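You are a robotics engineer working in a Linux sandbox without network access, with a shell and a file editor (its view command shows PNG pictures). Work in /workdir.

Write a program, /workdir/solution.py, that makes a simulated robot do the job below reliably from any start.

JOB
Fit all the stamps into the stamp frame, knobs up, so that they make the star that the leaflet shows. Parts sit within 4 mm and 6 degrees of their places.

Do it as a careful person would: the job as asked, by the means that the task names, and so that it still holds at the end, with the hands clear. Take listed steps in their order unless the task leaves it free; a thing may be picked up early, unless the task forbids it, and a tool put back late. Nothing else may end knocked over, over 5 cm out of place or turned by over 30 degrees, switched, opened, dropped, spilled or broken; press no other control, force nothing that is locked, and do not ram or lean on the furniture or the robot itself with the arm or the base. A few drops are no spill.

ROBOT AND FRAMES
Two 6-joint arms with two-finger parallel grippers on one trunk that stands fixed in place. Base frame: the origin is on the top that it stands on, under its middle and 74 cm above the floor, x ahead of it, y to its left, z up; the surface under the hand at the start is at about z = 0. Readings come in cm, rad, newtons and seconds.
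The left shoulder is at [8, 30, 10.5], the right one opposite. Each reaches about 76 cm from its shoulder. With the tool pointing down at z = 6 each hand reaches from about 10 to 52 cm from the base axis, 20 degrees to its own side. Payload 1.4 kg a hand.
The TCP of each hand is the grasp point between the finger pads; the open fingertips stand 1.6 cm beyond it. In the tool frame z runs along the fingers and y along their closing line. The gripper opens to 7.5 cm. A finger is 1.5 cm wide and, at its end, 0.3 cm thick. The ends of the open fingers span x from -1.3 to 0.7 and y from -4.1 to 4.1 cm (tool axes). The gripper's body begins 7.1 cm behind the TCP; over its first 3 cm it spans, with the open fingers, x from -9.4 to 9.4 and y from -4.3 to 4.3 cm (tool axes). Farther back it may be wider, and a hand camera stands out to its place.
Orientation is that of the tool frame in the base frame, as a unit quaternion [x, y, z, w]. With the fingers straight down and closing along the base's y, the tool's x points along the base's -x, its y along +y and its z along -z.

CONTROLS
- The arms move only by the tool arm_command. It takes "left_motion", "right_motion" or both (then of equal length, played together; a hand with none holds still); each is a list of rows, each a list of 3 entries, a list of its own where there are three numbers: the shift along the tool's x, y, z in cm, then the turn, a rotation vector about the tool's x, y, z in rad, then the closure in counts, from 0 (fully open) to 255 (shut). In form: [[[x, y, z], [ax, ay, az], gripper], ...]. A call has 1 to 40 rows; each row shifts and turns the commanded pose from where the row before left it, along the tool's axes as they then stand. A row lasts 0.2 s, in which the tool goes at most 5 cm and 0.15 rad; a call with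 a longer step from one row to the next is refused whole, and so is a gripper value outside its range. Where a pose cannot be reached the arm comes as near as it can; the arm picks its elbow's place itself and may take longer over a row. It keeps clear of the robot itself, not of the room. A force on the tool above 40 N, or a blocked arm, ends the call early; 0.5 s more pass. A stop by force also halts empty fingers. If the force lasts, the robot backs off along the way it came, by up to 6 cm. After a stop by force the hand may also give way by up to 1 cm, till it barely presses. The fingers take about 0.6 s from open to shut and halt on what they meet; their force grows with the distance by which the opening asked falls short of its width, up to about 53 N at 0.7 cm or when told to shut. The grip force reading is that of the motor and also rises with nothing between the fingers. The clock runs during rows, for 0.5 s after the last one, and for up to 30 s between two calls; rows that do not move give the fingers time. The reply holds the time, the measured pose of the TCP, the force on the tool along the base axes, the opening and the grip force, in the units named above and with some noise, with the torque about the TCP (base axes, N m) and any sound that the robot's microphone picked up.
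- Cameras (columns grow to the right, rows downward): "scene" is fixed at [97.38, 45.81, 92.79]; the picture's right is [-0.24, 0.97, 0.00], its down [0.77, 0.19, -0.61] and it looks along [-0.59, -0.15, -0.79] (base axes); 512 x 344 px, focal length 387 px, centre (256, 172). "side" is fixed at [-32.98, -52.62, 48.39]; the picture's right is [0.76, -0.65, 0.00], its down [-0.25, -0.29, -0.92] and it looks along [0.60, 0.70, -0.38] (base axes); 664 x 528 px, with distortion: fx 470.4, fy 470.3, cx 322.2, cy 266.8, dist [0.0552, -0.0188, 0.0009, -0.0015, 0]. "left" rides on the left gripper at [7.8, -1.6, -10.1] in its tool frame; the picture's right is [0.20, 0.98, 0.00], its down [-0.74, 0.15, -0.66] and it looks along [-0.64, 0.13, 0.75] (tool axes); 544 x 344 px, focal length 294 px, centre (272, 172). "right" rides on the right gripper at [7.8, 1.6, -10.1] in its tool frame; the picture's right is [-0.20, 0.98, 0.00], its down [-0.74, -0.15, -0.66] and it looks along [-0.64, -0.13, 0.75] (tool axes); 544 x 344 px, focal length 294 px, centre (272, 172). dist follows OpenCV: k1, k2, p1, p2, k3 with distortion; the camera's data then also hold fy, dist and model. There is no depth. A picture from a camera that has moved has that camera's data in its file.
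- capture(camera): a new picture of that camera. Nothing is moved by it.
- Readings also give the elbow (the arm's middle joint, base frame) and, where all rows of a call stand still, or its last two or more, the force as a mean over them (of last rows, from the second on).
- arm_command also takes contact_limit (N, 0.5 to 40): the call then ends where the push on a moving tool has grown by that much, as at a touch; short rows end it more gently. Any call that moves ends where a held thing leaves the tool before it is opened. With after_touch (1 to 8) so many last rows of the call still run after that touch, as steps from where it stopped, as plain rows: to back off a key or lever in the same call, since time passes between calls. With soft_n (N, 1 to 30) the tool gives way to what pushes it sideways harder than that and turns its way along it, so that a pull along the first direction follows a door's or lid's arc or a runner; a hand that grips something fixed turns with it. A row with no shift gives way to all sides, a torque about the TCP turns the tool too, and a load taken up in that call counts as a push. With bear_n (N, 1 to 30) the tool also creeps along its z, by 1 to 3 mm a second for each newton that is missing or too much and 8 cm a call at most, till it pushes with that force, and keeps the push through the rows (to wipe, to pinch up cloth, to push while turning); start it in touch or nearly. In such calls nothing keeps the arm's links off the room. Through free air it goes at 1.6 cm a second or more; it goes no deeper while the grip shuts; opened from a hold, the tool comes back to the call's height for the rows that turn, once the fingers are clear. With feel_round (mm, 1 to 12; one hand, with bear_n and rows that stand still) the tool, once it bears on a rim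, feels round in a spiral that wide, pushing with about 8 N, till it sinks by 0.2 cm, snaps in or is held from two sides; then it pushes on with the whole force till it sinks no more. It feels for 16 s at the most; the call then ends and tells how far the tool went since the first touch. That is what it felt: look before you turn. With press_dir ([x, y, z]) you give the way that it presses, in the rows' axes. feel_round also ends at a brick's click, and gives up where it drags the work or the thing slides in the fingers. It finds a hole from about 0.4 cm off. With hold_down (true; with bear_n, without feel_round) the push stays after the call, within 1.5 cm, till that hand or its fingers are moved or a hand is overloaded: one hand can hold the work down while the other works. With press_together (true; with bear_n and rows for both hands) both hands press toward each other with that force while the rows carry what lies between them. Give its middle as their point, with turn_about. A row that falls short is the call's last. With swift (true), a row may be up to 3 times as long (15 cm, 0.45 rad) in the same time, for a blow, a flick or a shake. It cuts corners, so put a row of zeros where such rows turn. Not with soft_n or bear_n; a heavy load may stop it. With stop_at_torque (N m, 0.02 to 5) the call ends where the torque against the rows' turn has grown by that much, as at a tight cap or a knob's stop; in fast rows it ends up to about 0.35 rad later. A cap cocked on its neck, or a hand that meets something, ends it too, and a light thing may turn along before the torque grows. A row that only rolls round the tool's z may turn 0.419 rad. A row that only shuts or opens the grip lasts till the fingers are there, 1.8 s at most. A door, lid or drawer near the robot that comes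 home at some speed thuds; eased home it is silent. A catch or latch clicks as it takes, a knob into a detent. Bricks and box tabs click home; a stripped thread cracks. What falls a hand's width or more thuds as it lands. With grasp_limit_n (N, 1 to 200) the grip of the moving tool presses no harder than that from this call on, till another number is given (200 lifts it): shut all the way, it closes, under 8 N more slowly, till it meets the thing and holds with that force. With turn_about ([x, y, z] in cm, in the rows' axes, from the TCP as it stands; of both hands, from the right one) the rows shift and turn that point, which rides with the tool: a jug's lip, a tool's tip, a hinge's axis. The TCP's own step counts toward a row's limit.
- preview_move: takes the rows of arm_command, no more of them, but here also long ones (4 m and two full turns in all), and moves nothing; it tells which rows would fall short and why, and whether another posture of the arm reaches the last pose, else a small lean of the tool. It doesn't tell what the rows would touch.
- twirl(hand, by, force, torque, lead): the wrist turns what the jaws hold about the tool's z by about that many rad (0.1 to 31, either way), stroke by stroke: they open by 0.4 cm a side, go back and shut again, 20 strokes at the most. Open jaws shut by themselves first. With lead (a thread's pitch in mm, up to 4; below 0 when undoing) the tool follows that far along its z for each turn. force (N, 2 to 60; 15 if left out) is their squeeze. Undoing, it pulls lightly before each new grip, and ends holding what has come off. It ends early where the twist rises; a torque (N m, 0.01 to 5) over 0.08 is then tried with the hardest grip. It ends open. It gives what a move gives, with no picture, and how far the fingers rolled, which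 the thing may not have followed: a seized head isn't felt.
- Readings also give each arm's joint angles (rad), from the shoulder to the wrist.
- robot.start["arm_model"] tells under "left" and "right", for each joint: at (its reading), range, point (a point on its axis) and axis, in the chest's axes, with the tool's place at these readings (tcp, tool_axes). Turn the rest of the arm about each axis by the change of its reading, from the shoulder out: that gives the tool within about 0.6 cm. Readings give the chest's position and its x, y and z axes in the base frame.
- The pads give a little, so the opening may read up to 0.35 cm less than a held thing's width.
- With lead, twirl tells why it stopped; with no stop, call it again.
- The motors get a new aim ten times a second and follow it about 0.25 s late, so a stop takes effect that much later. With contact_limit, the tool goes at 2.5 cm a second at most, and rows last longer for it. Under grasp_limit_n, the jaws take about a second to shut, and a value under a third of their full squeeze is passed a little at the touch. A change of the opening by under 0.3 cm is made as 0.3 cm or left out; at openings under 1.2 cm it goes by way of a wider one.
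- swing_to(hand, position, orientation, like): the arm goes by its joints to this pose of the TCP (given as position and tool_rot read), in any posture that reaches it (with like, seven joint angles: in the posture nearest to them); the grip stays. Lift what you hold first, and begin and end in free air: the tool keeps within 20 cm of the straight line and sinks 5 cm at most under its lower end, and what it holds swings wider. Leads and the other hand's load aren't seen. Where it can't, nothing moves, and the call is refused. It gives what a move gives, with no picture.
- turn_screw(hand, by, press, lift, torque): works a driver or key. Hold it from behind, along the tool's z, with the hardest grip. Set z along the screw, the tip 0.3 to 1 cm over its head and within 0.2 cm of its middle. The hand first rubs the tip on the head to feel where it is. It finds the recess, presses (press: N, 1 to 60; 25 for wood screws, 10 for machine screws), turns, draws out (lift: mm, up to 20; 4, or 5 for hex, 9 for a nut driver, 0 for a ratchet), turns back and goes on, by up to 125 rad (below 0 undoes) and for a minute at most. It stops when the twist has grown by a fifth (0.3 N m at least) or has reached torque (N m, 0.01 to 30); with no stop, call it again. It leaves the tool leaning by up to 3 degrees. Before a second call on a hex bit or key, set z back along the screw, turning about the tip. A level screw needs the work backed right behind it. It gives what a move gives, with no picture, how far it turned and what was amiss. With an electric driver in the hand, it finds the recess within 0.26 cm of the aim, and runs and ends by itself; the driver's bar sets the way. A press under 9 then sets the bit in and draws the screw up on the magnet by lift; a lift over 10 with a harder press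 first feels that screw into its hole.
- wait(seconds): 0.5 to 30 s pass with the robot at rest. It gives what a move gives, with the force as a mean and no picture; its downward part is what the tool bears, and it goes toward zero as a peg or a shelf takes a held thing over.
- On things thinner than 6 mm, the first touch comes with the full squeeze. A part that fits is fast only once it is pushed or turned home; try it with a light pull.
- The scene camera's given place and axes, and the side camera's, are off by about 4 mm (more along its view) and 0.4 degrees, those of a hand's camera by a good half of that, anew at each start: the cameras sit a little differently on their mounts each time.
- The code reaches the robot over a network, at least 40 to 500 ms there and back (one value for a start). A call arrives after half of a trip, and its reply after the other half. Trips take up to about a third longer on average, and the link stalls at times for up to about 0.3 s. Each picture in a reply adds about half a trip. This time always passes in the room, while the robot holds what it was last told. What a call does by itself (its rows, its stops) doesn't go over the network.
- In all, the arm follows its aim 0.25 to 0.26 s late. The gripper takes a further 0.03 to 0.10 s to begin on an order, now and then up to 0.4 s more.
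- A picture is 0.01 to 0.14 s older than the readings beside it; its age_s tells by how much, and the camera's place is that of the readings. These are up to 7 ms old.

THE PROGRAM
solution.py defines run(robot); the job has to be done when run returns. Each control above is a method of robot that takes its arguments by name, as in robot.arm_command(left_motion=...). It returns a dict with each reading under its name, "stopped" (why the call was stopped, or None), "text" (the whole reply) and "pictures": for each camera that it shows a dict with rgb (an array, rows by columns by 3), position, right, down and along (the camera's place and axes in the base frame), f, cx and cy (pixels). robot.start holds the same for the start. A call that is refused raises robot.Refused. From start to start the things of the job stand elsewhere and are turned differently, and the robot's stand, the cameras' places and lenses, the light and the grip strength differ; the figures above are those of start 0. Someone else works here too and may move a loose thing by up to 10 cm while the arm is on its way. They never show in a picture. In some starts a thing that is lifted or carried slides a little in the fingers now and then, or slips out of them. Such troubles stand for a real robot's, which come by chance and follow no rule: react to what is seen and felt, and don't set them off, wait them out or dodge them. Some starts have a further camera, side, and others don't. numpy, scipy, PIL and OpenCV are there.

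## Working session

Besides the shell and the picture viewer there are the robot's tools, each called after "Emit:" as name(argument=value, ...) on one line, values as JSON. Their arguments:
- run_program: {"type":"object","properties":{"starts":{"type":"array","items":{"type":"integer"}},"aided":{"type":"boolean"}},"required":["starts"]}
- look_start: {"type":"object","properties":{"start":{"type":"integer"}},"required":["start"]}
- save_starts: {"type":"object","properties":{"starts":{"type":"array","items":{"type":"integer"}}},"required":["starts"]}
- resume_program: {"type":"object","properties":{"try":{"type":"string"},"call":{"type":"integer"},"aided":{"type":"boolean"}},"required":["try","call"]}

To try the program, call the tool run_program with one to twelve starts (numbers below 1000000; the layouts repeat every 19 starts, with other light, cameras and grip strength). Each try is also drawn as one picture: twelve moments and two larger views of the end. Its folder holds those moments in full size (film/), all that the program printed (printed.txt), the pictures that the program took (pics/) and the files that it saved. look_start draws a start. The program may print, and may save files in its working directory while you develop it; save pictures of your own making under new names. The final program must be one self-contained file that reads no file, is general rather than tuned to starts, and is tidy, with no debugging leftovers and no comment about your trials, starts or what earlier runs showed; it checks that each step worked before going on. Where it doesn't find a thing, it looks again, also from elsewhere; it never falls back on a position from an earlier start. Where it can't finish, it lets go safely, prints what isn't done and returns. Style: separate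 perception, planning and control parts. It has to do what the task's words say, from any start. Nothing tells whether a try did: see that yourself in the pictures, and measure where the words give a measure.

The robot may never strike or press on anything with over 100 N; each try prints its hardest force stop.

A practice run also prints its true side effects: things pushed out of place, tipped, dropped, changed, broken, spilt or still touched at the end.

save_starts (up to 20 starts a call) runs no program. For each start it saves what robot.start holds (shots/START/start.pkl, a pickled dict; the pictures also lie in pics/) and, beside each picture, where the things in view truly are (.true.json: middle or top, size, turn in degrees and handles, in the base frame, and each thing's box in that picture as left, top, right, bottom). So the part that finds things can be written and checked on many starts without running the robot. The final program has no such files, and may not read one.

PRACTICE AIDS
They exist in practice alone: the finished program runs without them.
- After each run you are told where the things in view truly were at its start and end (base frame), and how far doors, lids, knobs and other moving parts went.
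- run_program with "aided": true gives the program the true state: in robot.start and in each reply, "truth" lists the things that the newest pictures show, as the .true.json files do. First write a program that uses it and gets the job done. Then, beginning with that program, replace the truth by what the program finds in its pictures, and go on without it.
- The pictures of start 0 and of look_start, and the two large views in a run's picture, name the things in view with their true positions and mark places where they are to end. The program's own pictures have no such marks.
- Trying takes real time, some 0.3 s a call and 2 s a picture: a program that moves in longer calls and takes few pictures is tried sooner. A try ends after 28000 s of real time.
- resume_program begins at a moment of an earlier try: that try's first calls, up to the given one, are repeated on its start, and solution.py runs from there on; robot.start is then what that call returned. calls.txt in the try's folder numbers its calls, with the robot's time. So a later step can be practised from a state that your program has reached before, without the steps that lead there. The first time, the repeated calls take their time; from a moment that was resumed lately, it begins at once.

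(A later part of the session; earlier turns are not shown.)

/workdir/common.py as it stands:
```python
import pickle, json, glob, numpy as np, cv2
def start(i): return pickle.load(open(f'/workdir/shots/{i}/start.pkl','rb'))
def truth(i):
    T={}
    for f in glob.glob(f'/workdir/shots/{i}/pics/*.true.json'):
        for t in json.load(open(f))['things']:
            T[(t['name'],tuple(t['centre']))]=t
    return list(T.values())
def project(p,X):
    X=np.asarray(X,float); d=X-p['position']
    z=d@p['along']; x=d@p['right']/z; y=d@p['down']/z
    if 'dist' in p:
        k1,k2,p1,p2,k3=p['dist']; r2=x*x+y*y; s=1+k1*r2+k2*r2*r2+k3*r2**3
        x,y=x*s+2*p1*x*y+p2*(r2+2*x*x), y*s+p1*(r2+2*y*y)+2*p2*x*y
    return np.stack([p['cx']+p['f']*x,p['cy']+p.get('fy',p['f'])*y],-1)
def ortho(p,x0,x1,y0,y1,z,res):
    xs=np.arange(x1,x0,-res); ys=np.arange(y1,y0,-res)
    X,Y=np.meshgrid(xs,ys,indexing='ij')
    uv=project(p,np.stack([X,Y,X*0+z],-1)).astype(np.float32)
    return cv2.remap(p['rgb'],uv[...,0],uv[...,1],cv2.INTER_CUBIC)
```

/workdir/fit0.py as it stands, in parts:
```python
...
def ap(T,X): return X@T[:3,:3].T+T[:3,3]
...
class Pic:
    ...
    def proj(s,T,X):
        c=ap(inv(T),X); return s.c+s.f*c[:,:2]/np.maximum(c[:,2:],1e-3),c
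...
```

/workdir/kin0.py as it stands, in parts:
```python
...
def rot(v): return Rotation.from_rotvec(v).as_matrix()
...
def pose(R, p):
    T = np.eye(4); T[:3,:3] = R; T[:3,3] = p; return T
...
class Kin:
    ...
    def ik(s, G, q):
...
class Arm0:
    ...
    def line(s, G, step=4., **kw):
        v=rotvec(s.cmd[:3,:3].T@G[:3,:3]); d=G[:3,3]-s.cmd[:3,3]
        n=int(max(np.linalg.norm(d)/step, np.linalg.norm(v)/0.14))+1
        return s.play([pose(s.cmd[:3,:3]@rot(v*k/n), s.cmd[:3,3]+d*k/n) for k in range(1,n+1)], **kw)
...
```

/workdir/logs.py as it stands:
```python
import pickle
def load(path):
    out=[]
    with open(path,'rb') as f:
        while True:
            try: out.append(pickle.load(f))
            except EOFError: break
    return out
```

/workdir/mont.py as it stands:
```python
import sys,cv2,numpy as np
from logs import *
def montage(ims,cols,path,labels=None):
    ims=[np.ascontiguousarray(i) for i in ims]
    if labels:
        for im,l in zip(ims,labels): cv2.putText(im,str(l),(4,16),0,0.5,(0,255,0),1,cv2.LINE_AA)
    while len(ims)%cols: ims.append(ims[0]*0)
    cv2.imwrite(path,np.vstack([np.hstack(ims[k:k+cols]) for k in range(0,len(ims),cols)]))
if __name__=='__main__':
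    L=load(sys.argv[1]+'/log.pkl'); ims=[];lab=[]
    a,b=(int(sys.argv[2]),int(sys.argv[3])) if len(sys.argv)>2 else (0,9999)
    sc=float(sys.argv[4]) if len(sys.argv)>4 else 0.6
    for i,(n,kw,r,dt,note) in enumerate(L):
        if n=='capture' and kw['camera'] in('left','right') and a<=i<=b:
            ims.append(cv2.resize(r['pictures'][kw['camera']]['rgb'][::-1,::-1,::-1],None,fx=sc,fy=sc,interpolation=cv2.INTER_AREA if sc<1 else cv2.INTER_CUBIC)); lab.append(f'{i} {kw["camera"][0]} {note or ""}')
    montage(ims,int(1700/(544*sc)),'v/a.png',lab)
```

View /workdir/start0/pics/000_scene.png

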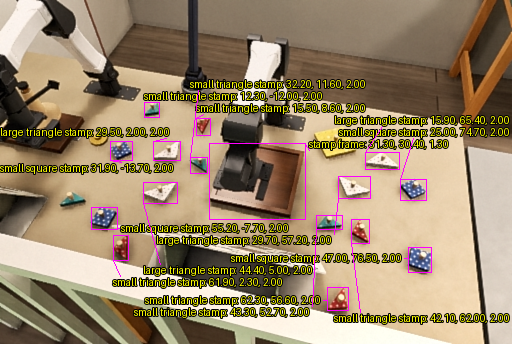

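View /workdir/start0/pics/000_side.png

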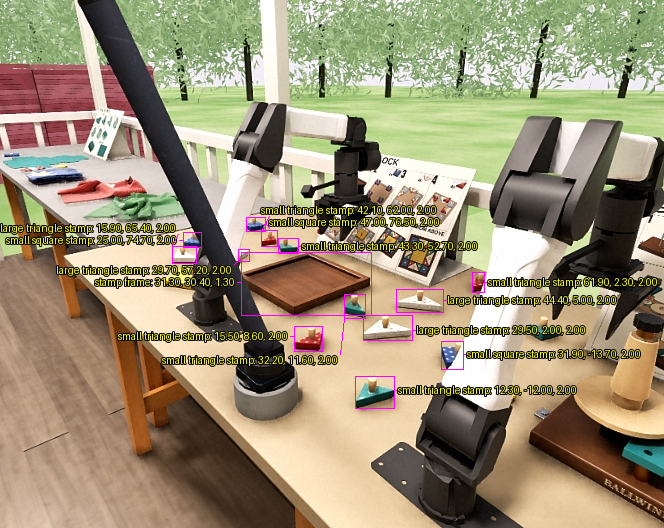

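```bash
cd /workdir; python3 mont.py runs/004_start0 0 999 0.6; python3 -c "
from logs import *
L=load('runs/004_start0/log.pkl')
print(len(L)); print(L[0][2].keys()); print(L[0][2]['arm_model']['left'])
print(L[2][2]['text'])
"
```

```text
65
dict_keys(['stopped', 'text', 't', 'left_position', 'left_tool_rot', 'left_wrist_force', 'left_torque', 'left_grip_width', 'left_grip_force', 'left_joint angles', 'left_elbow', 'right_position', 'right_tool_rot', 'right_wrist_force', 'right_torque', 'right_grip_width', 'right_grip_force', 'right_joint angles', 'right_elbow', 'chest position', 'chest axes', 'truth', 'pictures', 'arm_model'])
{'at': [0.00925, 0.43371, 0.0, 1.3076, 1.4029, 1.56416, 0.0103], 'range': [[-2.58309, 3.01942], [-1.53589, 2.05949], [0.0, 0.0], [0.03491, 3.05433], [-1.53589, 1.53589], [0.03491, 3.10669], [-2.05949, 2.05949]], 'point': [[6.0, 30.0, -4.09], [8.0, 29.98, 0.0], [8.0, 29.98, 0.0], [19.1, 29.88, 23.96], [44.26, 29.64, 25.71], [48.19, 29.61, 18.3], [44.23, 29.62, 14.78]], 'axis': [[0.0, 0.0, -1.0], [0.0093, 1.0, 0.0], [0.0, 0.0, 0.0], [0.0093, 1.0, 0.0], [0.0093, 1.0, 0.0], [1.0, -0.0093, -0.0028], [0.0028, 0.0065, 1.0]], 'slides': [False, False, False, False, False, False, False], 'tcp': [39.79, 29.53, 1.69], 'tool_axes': [[-1.0, -0.001, 0.0028], [-0.001, 1.0, -0.0065], [-0.0028, -0.0065, -1.0]]}
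t: 3.2
left_position: [39.79, 29.52, 12.19]
left_tool_rot: [0.0, 1.0, -0.004, -0.001]
left_wrist_force: [0.3, -0.7, -0.2]
left_torque: [-0.03, -0.02, 0.01]
left_grip_width: 7.49
left_grip_force: 0.1
left_joint angles: [0.01, 0.435, 0.0, 1.307, 1.403, 1.564, 0.01]
left_elbow: [19.1, 29.91, 34.48]
right_position: [36.53, -14.89, 14.33]
right_tool_rot: [-0.227, 0.973, 0.013, 0.041]
right_wrist_force: [2.0, 0.2, -0.2]
right_torque: [0.07, 0.04, 0.04]
right_grip_width: 0.0
right_grip_force: 39.3
right_joint angles: [0.456, 0.367, 0.0, 1.306, 1.384, 1.564, 0.0]
right_elbow: [16.29, -25.0, 35.19]
right joints allow a turn about the tool's z of: [2.094, -2.094]
chest position: [-0.01, 0.01, 10.51]
chest axes: [[1.0, 0.0, 0.0], [0.0, 1.0, 0.0], [0.0, 0.0, 1.0]]
```

View /workdir/v/a.png

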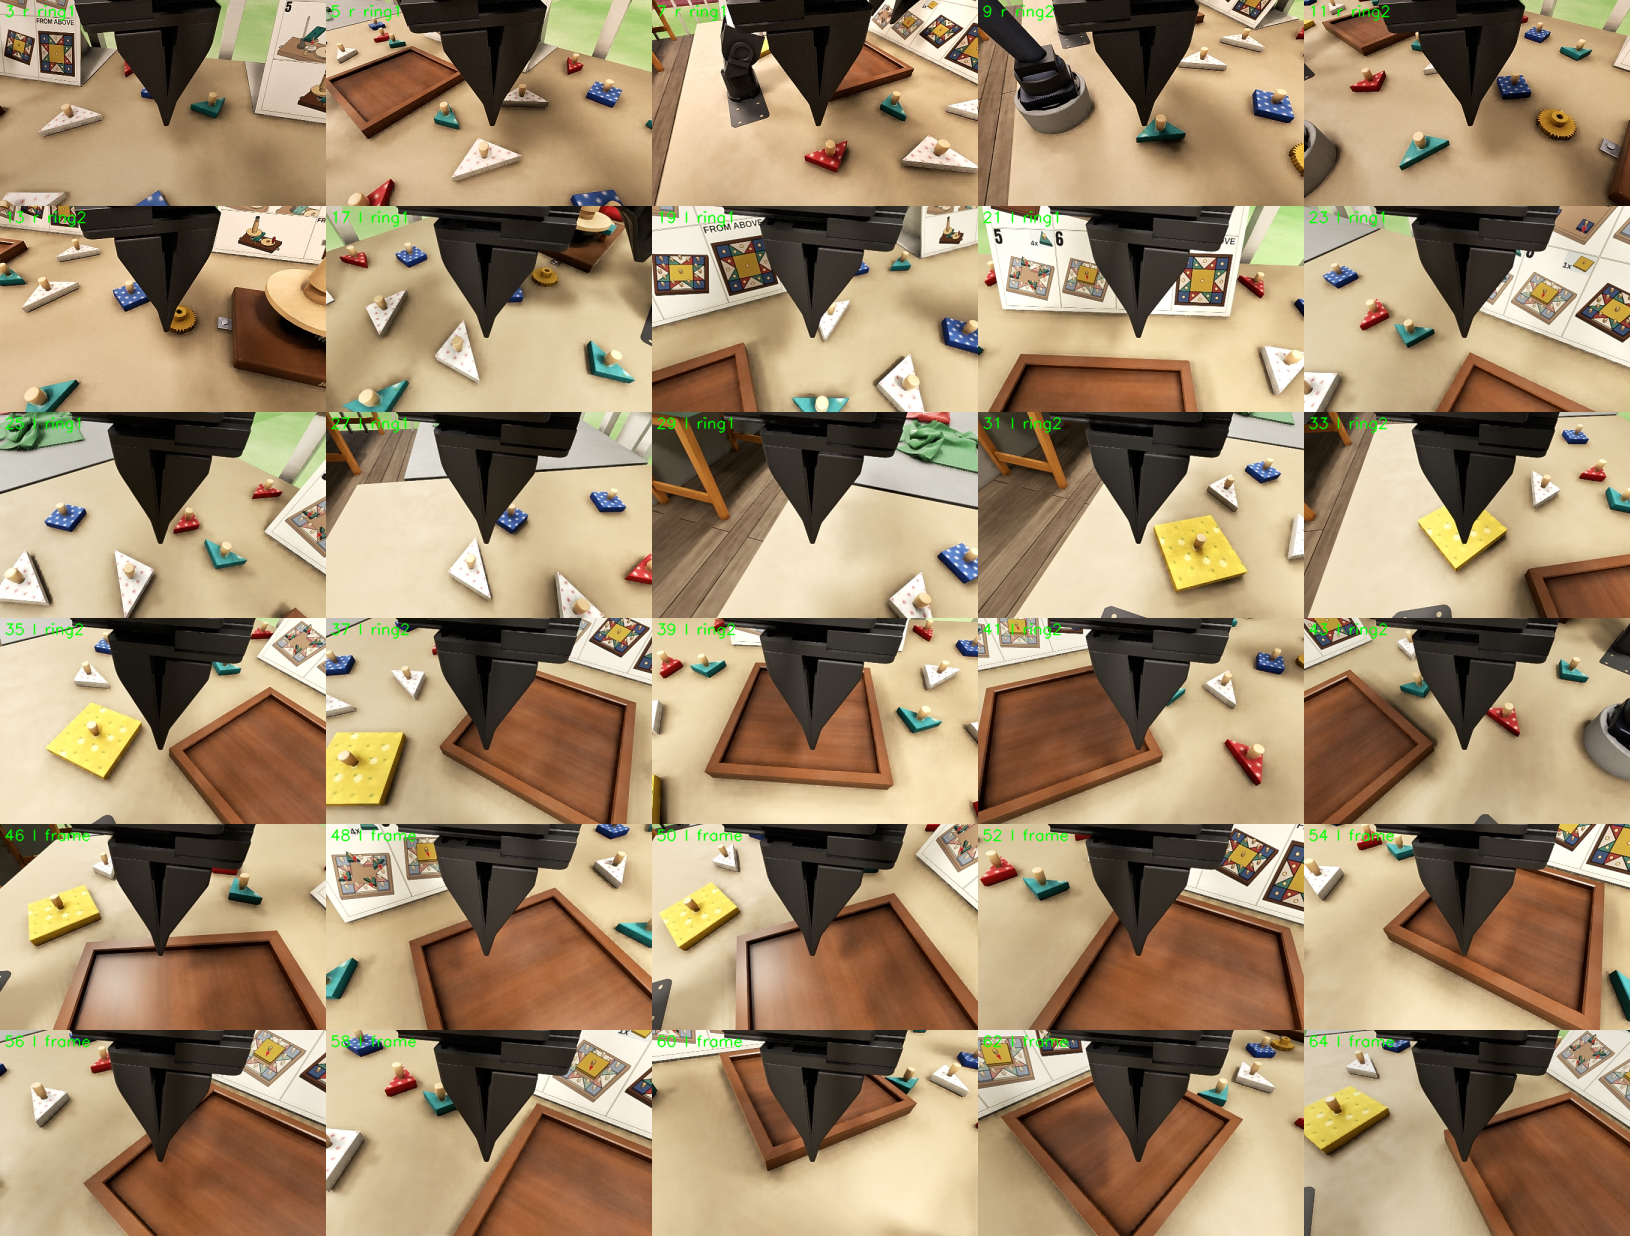

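```bash
cd /workdir; cat > t9.py <<'E'
from common import *; from mont import montage
ims=[];lab=[]
for i in range(19):
    s=start(i); p=s['pictures']
    fr=[t for t in truth(i) if 'frame' in t['name']][0]; y=fr['centre'][1]
    for cam in ('side','scene'):
        if cam not in p: continue
        c=project(p[cam],[58,y,12.]); sc=p[cam]['f']/((np.array([58,y,12.])-p[cam]['position'])@p[cam]['along']); k=5.0/sc
        A=np.array([[k,0,160-k*c[0]],[0,k,120-k*c[1]]])
        ims.append(cv2.warpAffine(p[cam]['rgb'][...,::-1].copy(),A,(320,240),flags=cv2.INTER_CUBIC)); lab.append(f'{i} {cam} {np.round(p[cam]["position"])}')
montage(ims,6,'v/a.png',lab)
E
python3 t9.py
```

```text
(no output)
```

View /workdir/v/a.png

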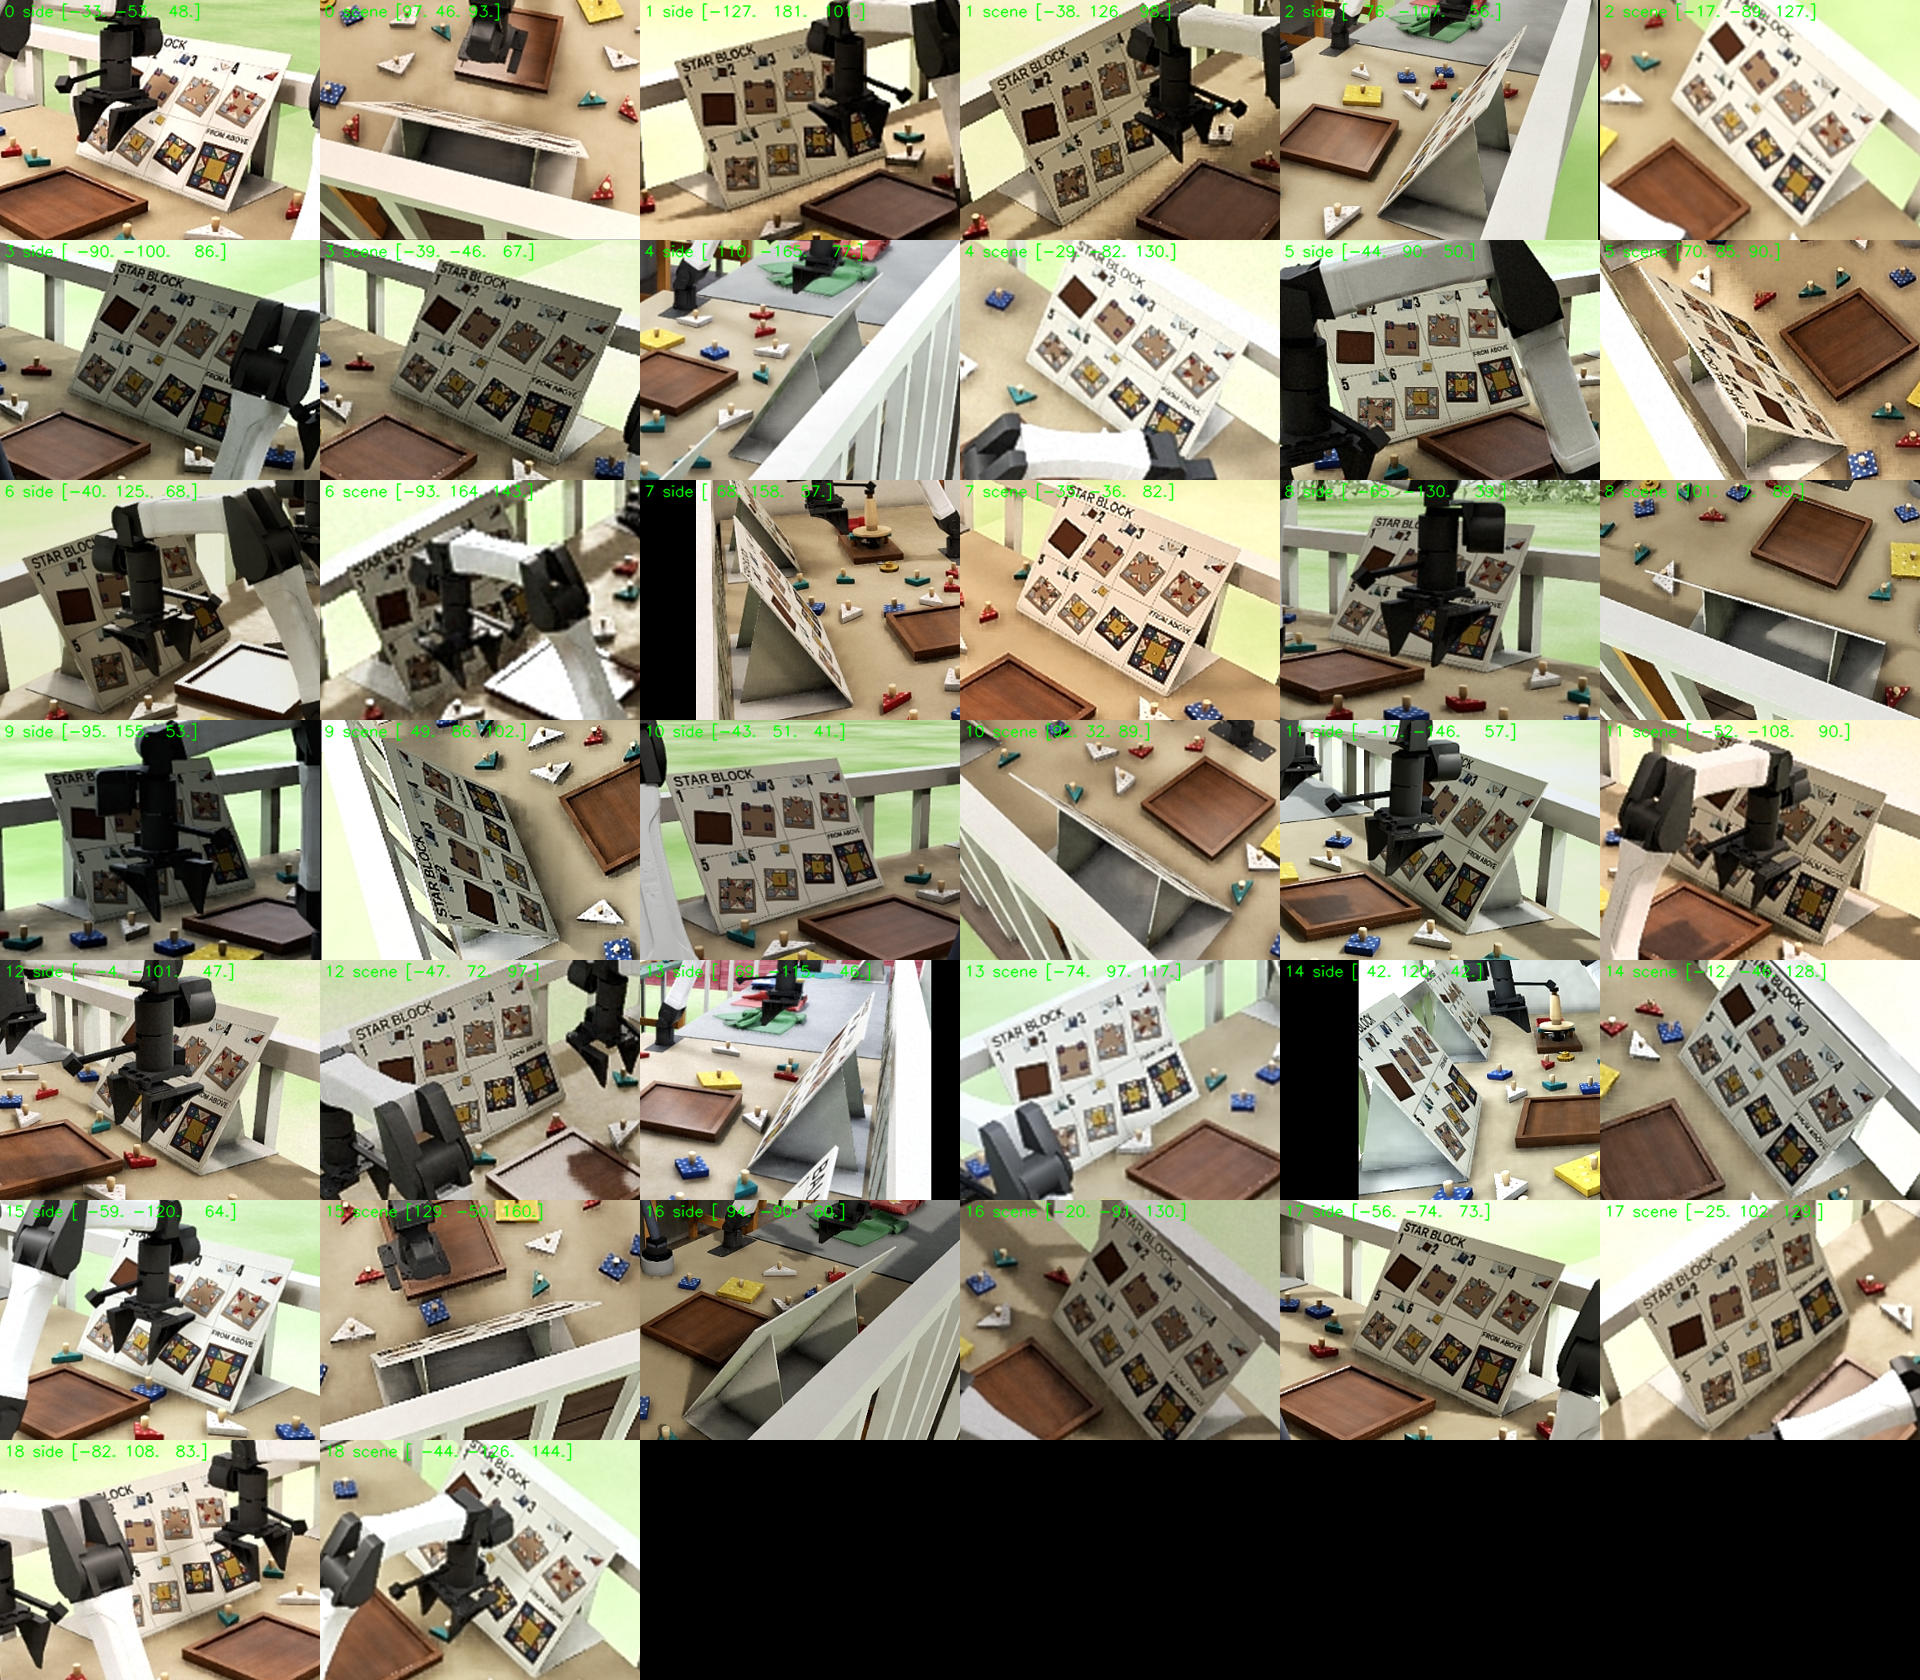

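```bash
cd /workdir; cat > t10.py <<'E'
from common import *; from kin0 import *
from scipy.optimize import least_squares
np.set_printoptions(precision=2,suppress=True)
obs={(3,'scene',320,240):{'TL':(441,257),'TR':(621,309),'BL':(391,392),'BR':(563,455)},
(3,'side',0,240):{'TL':(119,261),'BL':(70,393)},
(7,'scene',960,480):{'TL':(1067,484),'TR':(1240,547),'BL':(1016,610),'BR':(1170,696)},
(10,'side',640,720):{'TL':(670,771),'TR':(856,761),'BL':(712,935),'BR':(881,890)},
(17,'side',1280,1200):{'TL':(1403,1218),'TR':(1573,1265),'BL':(1352,1354),'BR':(1510,1416)},
(1,'scene',960,0):{'TL':(974,80),'BL':(1061,229)},(1,'side',640,0):{'TL':(672,59),'BL':(731,209)},
(2,'side',1280,0):{'BR':(1380,216),'TL':(1525,26)},(2,'scene',1600,0):{'TR':(1891,116),'BR':(1790,226),'BL':(1664,116)},
(13,'scene',960,960):{'TL':(988,1033),'TR':(1168,978),'BR':(1199,1093)},(13,'side',640,960):{'BR':(750,1168),'TL':(873,994)}}
D=[]
for (i,cam,ox,oy),c in obs.items():
    p=start(i)['pictures'][cam]; y=[t for t in truth(i) if 'frame' in t['name']][0]['centre'][1]
    cc=project(p,[58,y,12.]); k=5/(p['f']/((np.array([58,y,12.])-p['position'])@p['along']))
    for n,(u,v) in c.items(): D.append((i,p,n,(np.array([u-ox-160,v-oy-120]))/k+cc+.5,k,y))
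S=sorted({d[0] for d in D})
def f(x):
    W,H,a=x[:3]; r=[]
    for i,p,n,uv,k,y in D:
        j=3+3*S.index(i); X=np.array([H*np.sin(a)*(n[0]=='T'),W/2*(1 if n[1]=='L' else -1),H*np.cos(a)*(n[0]=='T')+.2])
        r+=list((project(p,rot([0,0,x[j+2]])@X+[x[j],y+x[j+1],0])-uv)*k)
    return r
o=least_squares(f,np.r_[42,30,.5,np.tile([53,0,0],len(S))],loss='soft_l1'); print(o.x[:2],np.degrees(o.x[2]),o.x[3:].reshape(-1,3),np.std(o.fun))
E
python3 t10.py; python3 -c "
import pickle
O=pickle.load(open('/workdir/cal2.pkl','rb')); print(O[0].keys(), len(O)); print([(o['st'],o['i'],round(o['good'],2)) for o in O])"
```

```text
[41.1  30.07] 30.311059157972323 [[54.71  0.83  0.03]
 [53.17  1.07  0.04]
 [54.37 -1.39  0.07]
 [53.01  2.92  0.04]
 [49.29  3.35 -0.07]
 [53.35  1.59  0.01]
 [52.92 -1.72  0.07]] 5.188170403473327
dict_keys(['st', 'i', 'side', 'T', 'Tr', 'good', 'n', 'tb', 'last', 'H', 'ids', 'dr']) 124
[(5, 3, np.float64(0.86)), (5, 5, np.float64(0.84)), (5, 7, np.float64(0.91)), (5, 9, np.float64(0.89)), (5, 11, np.float64(0.86)), (5, 13, np.float64(0.93)), (5, 15, np.float64(0.83)), (5, 17, np.float64(0.95)), (5, 21, np.float64(0.92)), (5, 23, np.float64(0.62)), (5, 25, np.float64(0.97)), (5, 27, np.float64(0.96)), (5, 29, np.float64(0.96)), (5, 31, np.float64(1.0)), (5, 35, np.float64(0.98)), (5, 37, np.float64(0.9)), (5, 39, np.float64(0.91)), (5, 41, np.float64(0.9)), (5, 43, np.float64(0.9)), (5, 45, np.float64(0.89)), (5, 47, np.float64(0.87)), (5, 50, np.float64(0.88)), (5, 52, np.float64(0.95)), (5, 54, np.float64(0.82)), (5, 56, np.float64(0.92)), (5, 58, np.float64(0.86)), (5, 60, np.float64(0.94)), (5, 62, np.float64(0.91)), (5, 64, np.float64(0.95)), (5, 66, np.float64(0.97)), (5, 68, np.float64(0.94)), (6, 3, np.float64(0.9)), (6, 5, np.float64(0.88)), (6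, 7, np.float64(0.85)), (6, 9, np.float64(0.55)), (6, 11, np.float64(0.92)), (6, 13, np.float64(0.78)), (6, 15, np.float64(0.85)), (6, 17, np.float64(0.87)), (6, 19, np.float64(0.89)), (6, 21, np.float64(0.85)), (6, 27, np.float64(0.85)), (6, 29, np.float64(0.93)), (6, 31, np.float64(0.92)), (6, 33, np.float64(0.9)), (6, 35, np.float64(0.92)), (6, 41, np.float64(0.84)), (6, 43, np.float64(0.83)), (6, 45, np.float64(0.93)), (6, 47, np.float64(0.87)), (6, 49, np.float64(0.9)), (6, 51, np.float64(0.87)), (6, 53, np.float64(0.53)), (6, 56, np.float64(0.93)), (6, 58, np.float64(0.93)), (6, 60, np.float64(0.73)), (6, 62, np.float64(0.87)), (6, 64, np.float64(0.9)), (6, 66, np.float64(0.82)), (6, 68, np.float64(0.93)), (6, 70, np.float64(0.93)), (6, 72, np.float64(0.7)), (6, 74, np.float64(0.87)), (12, 3, np.float64(0.43)), (12, 5, np.float64(0.84)), (12, 7, np.float64(0.91)), (12, 9, np.float64(0.96)), (12, 11, np.float64(0.86)), (12, 17, np.float64(0.92)), (12, 19, np.float64(0.91)), (12, 21, np.float64(0.87)), (12, 23, np.float64(0.9)), (12, 25, np.float64(0.83)), (12, 29, np.float64(0.78)), (12, 31, np.float64(0.98)), (12, 33, np.float64(0.94)), (12, 35, np.float64(0.96)), (12, 37, np.float64(0.9)), (12, 39, np.float64(0.94)), (12, 41, np.float64(0.93)), (12, 43, np.float64(0.83)), (12, 45, np.float64(0.93)), (12, 47, np.float64(0.92)), (12, 49, np.float64(0.89)), (12, 51, np.float64(0.88)), (12, 56, np.float64(0.93)), (12, 58, np.float64(0.89)), (12, 60, np.float64(0.91)), (12, 62, np.float64(0.89)), (12, 64, np.float64(0.94)), (12, 66, np.float64(0.86)), (12, 68, np.float64(0.9)), (12, 70, np.float64(0.95)), (12, 72, np.float64(0.93)), (12, 74, np.float64(0.93)), (0, 3, np.float64(0.97)), (0, 5, np.float64(0.92)), (0, 7, np.float64(0.94)), (0, 9, np.float64(0.95)), (0, 11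, np.float64(0.91)), (0, 13, np.float64(0.97)), (0, 17, np.float64(0.96)), (0, 19, np.float64(0.92)), (0, 21, np.float64(0.7)), (0, 23, np.float64(0.91)), (0, 25, np.float64(0.99)), (0, 27, np.float64(0.95)), (0, 31, np.float64(0.92)), (0, 33, np.float64(0.9)), (0, 35, np.float64(0.92)), (0, 37, np.float64(0.94)), (0, 39, np.float64(0.91)), (0, 41, np.float64(0.97)), (0, 43, np.float64(0.91)), (0, 46, np.float64(0.91)), (0, 48, np.float64(0.89)), (0, 50, np.float64(0.91)), (0, 52, np.float64(0.79)), (0, 54, np.float64(0.94)), (0, 56, np.float64(0.91)), (0, 58, np.float64(0.89)), (0, 60, np.float64(0.89)), (0, 62, np.float64(0.72)), (0, 64, np.float64(0.86))]
```

```bash
cd /workdir; cat > t11.py <<'E'
from fit0 import *; from logs import *; from mont import montage; import pickle
O=pickle.load(open('cal2.pkl','rb'))
ims=[];lab=[]
def board(x,y,yaw,a=np.radians(30)):
    R=rot([0,0,yaw])@np.array([[0,np.sin(a),-np.cos(a)],[-1,0,0],[0,np.cos(a),np.sin(a)]])
    return pose(R,[x,y,0])
for st,P,ids in ((0,(53.5,31,0),(3,5,19,21,23,35,37,41,48,52,56,58)),):
    L=load(f'runs/004_start{st}/log.pkl')
    for o in O:
        if o['st']!=st or o['i'] not in ids: continue
        pic=Pic(L[o['i']][2]['pictures'][o['side']]); B=board(*P)
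        u,v=np.meshgrid(np.arange(-25,25,.08),np.arange(20,-2,-.08))
        uv,c=pic.proj(o['T'],ap(B,np.c_[u.ravel(),v.ravel(),0*u.ravel()])); uv=uv.reshape(*u.shape,2).astype(np.float32)
        im=cv2.remap(pic.rgb,uv[...,0],uv[...,1],cv2.INTER_CUBIC)[...,::-1].copy()
        for x in range(0,626,125): cv2.line(im,(x,0),(x,274),(0,255,0),1)
        for y in (0,125,250): cv2.line(im,(0,y),(625,y),(0,255,0),1)
        ims.append(im); lab.append(o['i'])
montage(ims,3,'v/a.png',lab)
E
python3 t11.py
```

```text
(no output)
```

View /workdir/v/a.png

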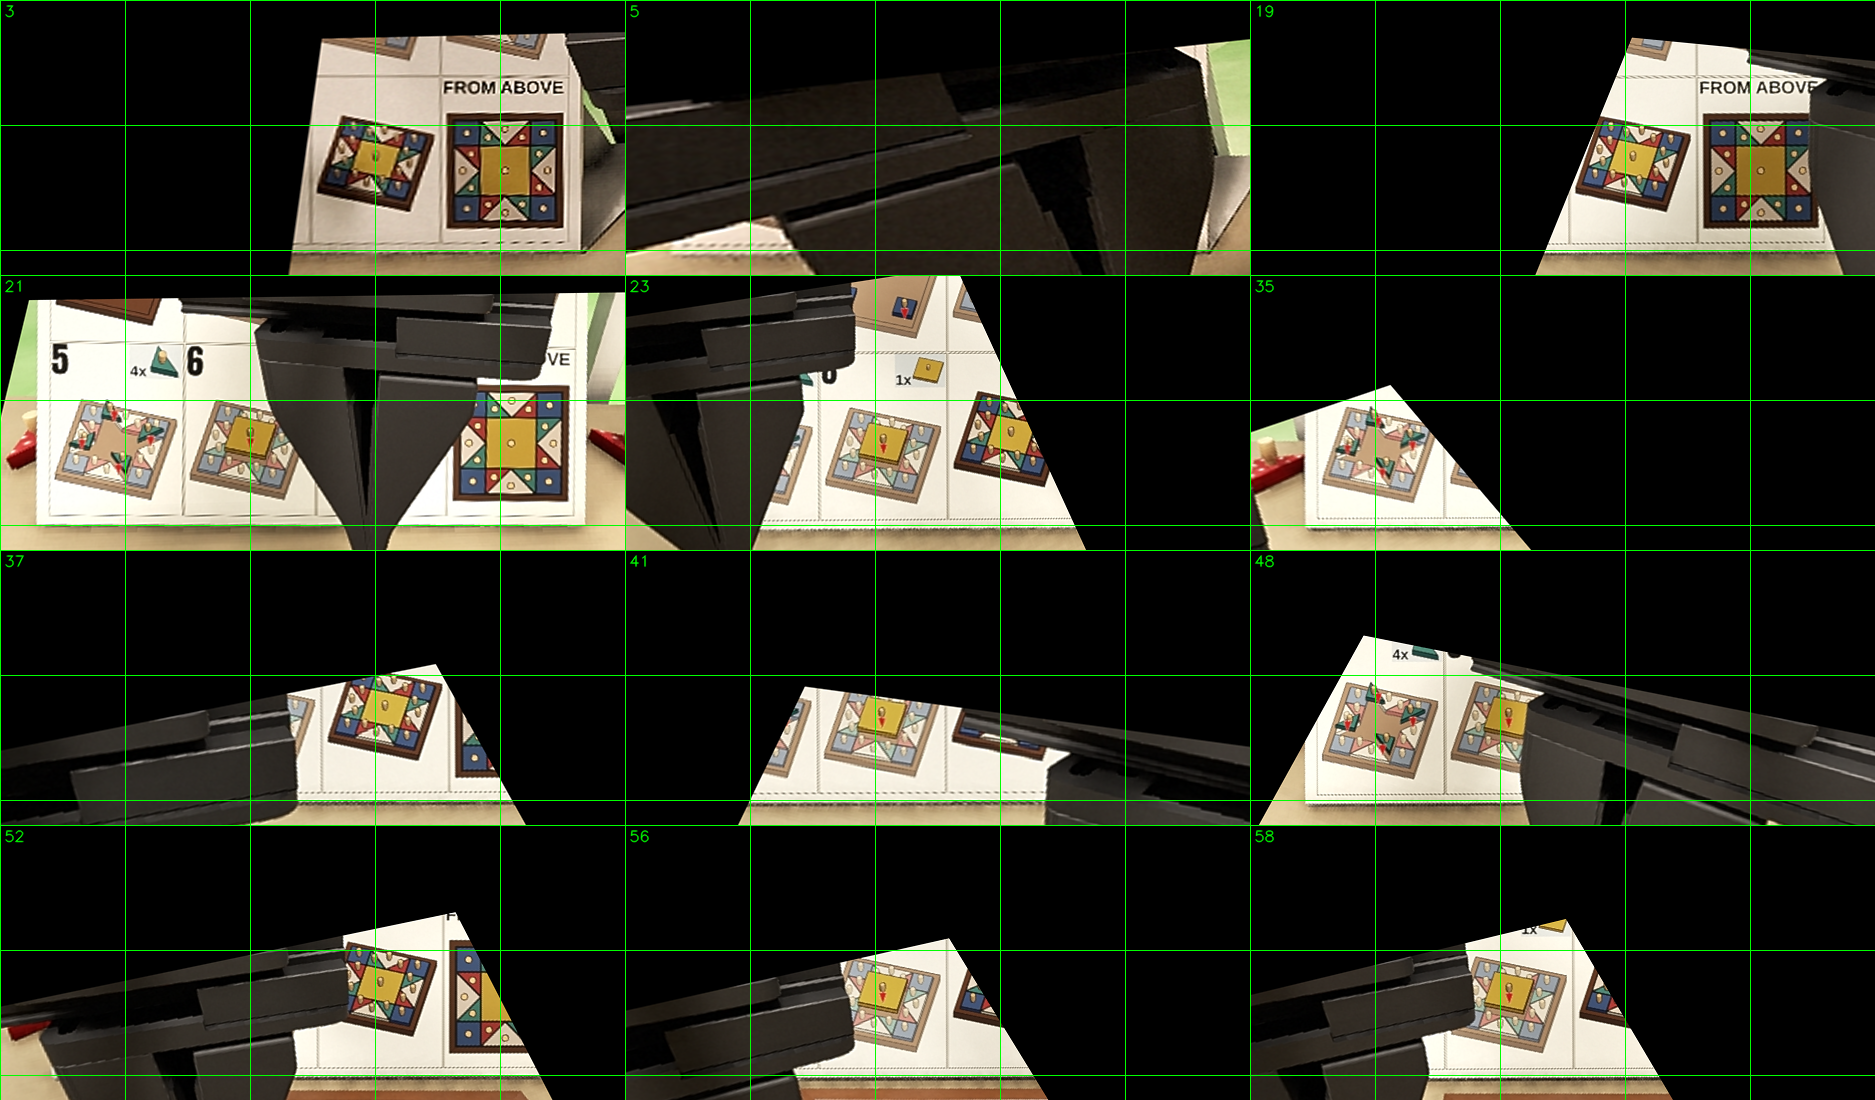

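```bash
cd /workdir; cat > t12.py <<'E'
from kin0 import *; from logs import *
np.set_printoptions(precision=1,suppress=True,linewidth=200)
for st in (0,5,6,12):
  L=load(f'runs/004_start{st}/log.pkl')
  for side in ('left','right'):
    kin=Kin(L[0][2],side); r=L[0][2]; cmd=pose(Rotation.from_quat(r[side+'_tool_rot']).as_matrix(),r[side+'_position']); q=np.array(r[side+'_joint angles'])[J]; qc=q
    rows=[]
    for n,kw,r,dt,note in L[1:]:
        if n!='arm_command' or side+'_motion' not in kw: continue
        for a,b,g in kw[side+'_motion']: cmd=cmd@pose(rot(b),a)
        q1=np.array(r[side+'_joint angles'])[J]; qc1,ok=kin.ik(cmd,q1)
        if 'reach' not in r['text']: rows.append(np.r_[(qc1-qc)*1000,(q1-qc1)*1000,q1])
        qc=qc1
    rows=np.array(rows)
    print(st,side,len(rows))
    if st in(5,) or (st==0 and side=='left'):
        for x in rows: print('  ',x[:6].round(0),x[6:12])
E
python3 t12.py
```

```text
0 left 24
   [-1.  0. -1.  1. -1.  1.] [ 0.5 -0.3  1.1 -1.2  1.4 -0.5]
   [-454.    0.   -0.    0.   -0.   -0.] [-319.5    7.7   16.4   -1.8   10.3    3. ]
   [-454.    0.   -0.    0.    0.   -0.] [-313.7    7.7    1.4    5.2   21.3    0. ]
   [-454.   -0.    0.   -0.    0.   -0.] [-315.9   13.7  -18.6    9.2   24.3   -5. ]
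   [-454.    0.   -0.    0.   -0.    0.] [-310.1   18.7  -33.6   21.2   29.3    0. ]
   [-454.   -0.    0.   -0.    0.   -0.] [-317.3    7.7  -30.6   15.2   26.3    2. ]
   [-454.    0.   -0.    0.    0.    0.] [-317.5   -0.3  -23.6   12.2   21.3    2. ]
   [  -0. -685.  781.    9.    0.   -0.] [-331.5   -8.4  -20.3   -3.8   16.3  -11.9]
   [454.   0.  -0.   0.  -0.  -0.] [-326.3  -14.4   -8.3    8.2   17.3    3.1]
   [454.   0.  -0.   0.  -0.  -0.] [-319.1   -8.4   -1.3   12.2   21.3   12.1]
   [454.   0.  -0.   0.  -0.  -0.] [-317.8   -3.4    1.7   15.2   21.3   23.1]
   [454.  -0.   0.  -0.   0.   0.] [-327.6    1.6    1.7   12.2   17.3   14.1]
   [454.  -0.   0.   0.   0.   0.] [-328.4    8.6   -3.3   10.2   12.3   17.1]
   [454.   0.  -0.  -0.  -0.  -0.] [-330.2   13.6   12.7    5.2    3.3   16.1]
   [-1412.   378.  -167.  -202.   101.  1029.] [-310.3  -15.3   17.5   10.9   23.1    6.6]
   [  370.   120.  -190.    52.   -23. -1653.] [-329.    -4.1   13.8   -0.6   25.2    6.6]
   [-294.  -94.  122.   93. -102. 1485.] [-315.5   13.9   -7.1   -0.5   35.7   -0.7]
   [ 110.  101.  -50. -229.  -75. -887.] [-329.    -9.4   10.2   12.1   32.1    7.5]
   [ 160. -344.  351.   22.   72.  298.] [-329.9   22.6  -14.9    7.6   17.6   -4.1]
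   [-215.  231. -214.  -34.   45.   56.] [-316.3   -1.5    2.1    7.    19.9   -5.9]
   [-140.  236. -265.   71.  -85. -364.] [-324.6  -10.2    4.3   -0.7   34.7    3.8]
   [ 135. -532.  562.   10.   18. -923.] [-335.8    9.    -6.7   11.9   20.6    4.5]
   [ 231.  225. -271.   26.   42.  -86.] [-327.9   -9.7   25.2   -6.9   18.4   14.2]
   [-242. -271.  221.  -52.   18. 1757.] [-315.4    8.2   -7.6   11.4   23.4   -2.9]
0 right 8
5 left 24
   [ 0.  0. -0.  1.  0.  1.] [ 0.7 -0.4  0.4 -0.9 -0.3  0.7]
   [-454.    0.   -0.    0.    0.   -0.] [-296.6   84.3 -114.9   25.8    3.1 -129.1]
   [-454.   -0.    0.   -0.   -0.   -0.] [-263.8  171.3 -259.9   77.8    9.1  -94.1]
   [-454.    0.   -0.    0.    0.    0.] [-213.   232.3 -369.9  119.8   16.1  -44.1]
   [-454.    0.   -0.    0.    0.   -0.] [-159.3  229.3 -369.9  116.8   17.1   11.9]
   [-454.    0.   -0.    0.    0.   -0.] [-106.5  215.3 -336.8  105.7   19.1   58.9]
   [-454.    0.   -0.    0.   -0.    0.] [ -57.7  140.3 -217.8   70.7   14.1  109.9]
   [  -0. -685.  781.    9.    0.   -0.] [  17.4  123.4 -100.9  -35.1    3.1  195. ]
   [454.  -0.   0.  -0.  -0.  -0.] [ -59.4  162.4 -126.9  -44.1    2.1  131. ]
   [454.  -0.   0.  -0.   0.   0.] [-152.2  186.4 -147.9  -48.1    5.1   38. ]
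   [454.  -0.   0.  -0.   0.  -0.] [-255.   190.4 -147.9  -51.1    7.1  -65. ]
   [454.  -0.   0.   0.   0.  -0.] [-343.8  155.4 -114.9  -51.1   10.1 -155. ]
   [454.  -0.   0.   0.   0.   0.] [-420.6   88.4  -56.9  -42.1   14.1 -229. ]
   [454.   0.  -0.   0.  -0.   0.] [-457.3    6.4    4.1  -13.1   12.1 -267. ]
   [-952.  883. -749.  -47.    6.  364.] [-257.4  164.6 -275.3   95.1   23.1  -92. ]
   [-117. -154.   85. -115.   37. -930.] [-243.7  199.6 -288.4   90.5    3.7  -66.3]
   [  88. -123.  322.   -2.   -7. -531.] [-275.5  163.9 -212.8   50.7   20.8  -79.5]
   [-309.  -70.  -18.   60. -119.  909.] [-228.8  197.1 -236.8   51.5   25.1  -62.7]
   [ 270.  181.  -92. -133.   66.  391.] [-262.9  152.9 -236.2   84.     9.9  -93.9]
   [-259.  125. -305.  170.  -82. -968.] [-218.9  212.7 -362.3  136.1   24.9  -36.8]
   [ -66. -251.  401. -235.   61.  800.] [-221.2  196.5 -267.7   71.8    5.6  -53.1]
   [ 134.   -0. -107.  223.   58.  642.] [-249.6  185.6 -236.1   47.9   14.6  -73.8]
   [ 413.  -65.   85.  -86.   54. -889.] [-295.6  142.6 -166.5   23.4   12.7 -109.3]
   [ -98.  394. -488.   89.  -75. -686.] [-255.5  164.1 -282.8  102.6   22.1  -74.7]
5 right 10
   [ 0.  2. -2.  2. -1. -1.] [ 1.7 -2.1  1.7 -2.   1.4  0.9]
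   [ 446. -101.   23.  -47.    6.   -9.] [ 2.2  6.5  6.8 -2.  -3.7  2.2]
   [454.   0.  -0.   0.  -0.  -0.] [-5.5 -6.5 13.8 -4.1 -6.7 -2.8]
   [454.  -0.   0.  -0.   0.   0.] [-8.3 -9.5  2.8 -2.1 -1.7 -4.8]
   [  -0. -685.  781.    9.    0.   -0.] [ -5.2  12.6  -5.  -11.1   0.2  -8.7]
   [-454.    0.   -0.    0.    0.    0.] [17.6  6.6 -6.  -2.1  5.2  9.3]
   [-454.   -0.    0.   -0.   -0.    0.] [ 3.4 -1.3  4.  -6.1  3.3  5.3]
   [-454.    0.   -0.    0.    0.   -0.] [14.1 -5.4  2.  -6.1  3.2 12.3]
   [-454.    0.   -0.   -0.    0.   -0.] [10.9 -7.4  4.  -6.1  7.2 10.3]
   [1152.   -0.    0.    0.    0.   -0.] [ 2.  -0.3  6.  -2.1 -1.8  0.3]
6 left 24
6 right 13
12 left 14
12 right 24
```

```bash
cd /workdir; cat > t13.py <<'E'
from common import *; from mont import montage
ims=[];lab=[]
for i in range(19):
    s=start(i); p=s['pictures']
    for cam in ('left','right'):
        ims.append(cv2.resize(p[cam]['rgb'][::-1,::-1,::-1],None,fx=.55,fy=.55,interpolation=cv2.INTER_AREA)); lab.append(f'{i} {cam}')
montage(ims,6,'v/a.png',lab)
E
python3 t13.py
```

```text
(no output)
```

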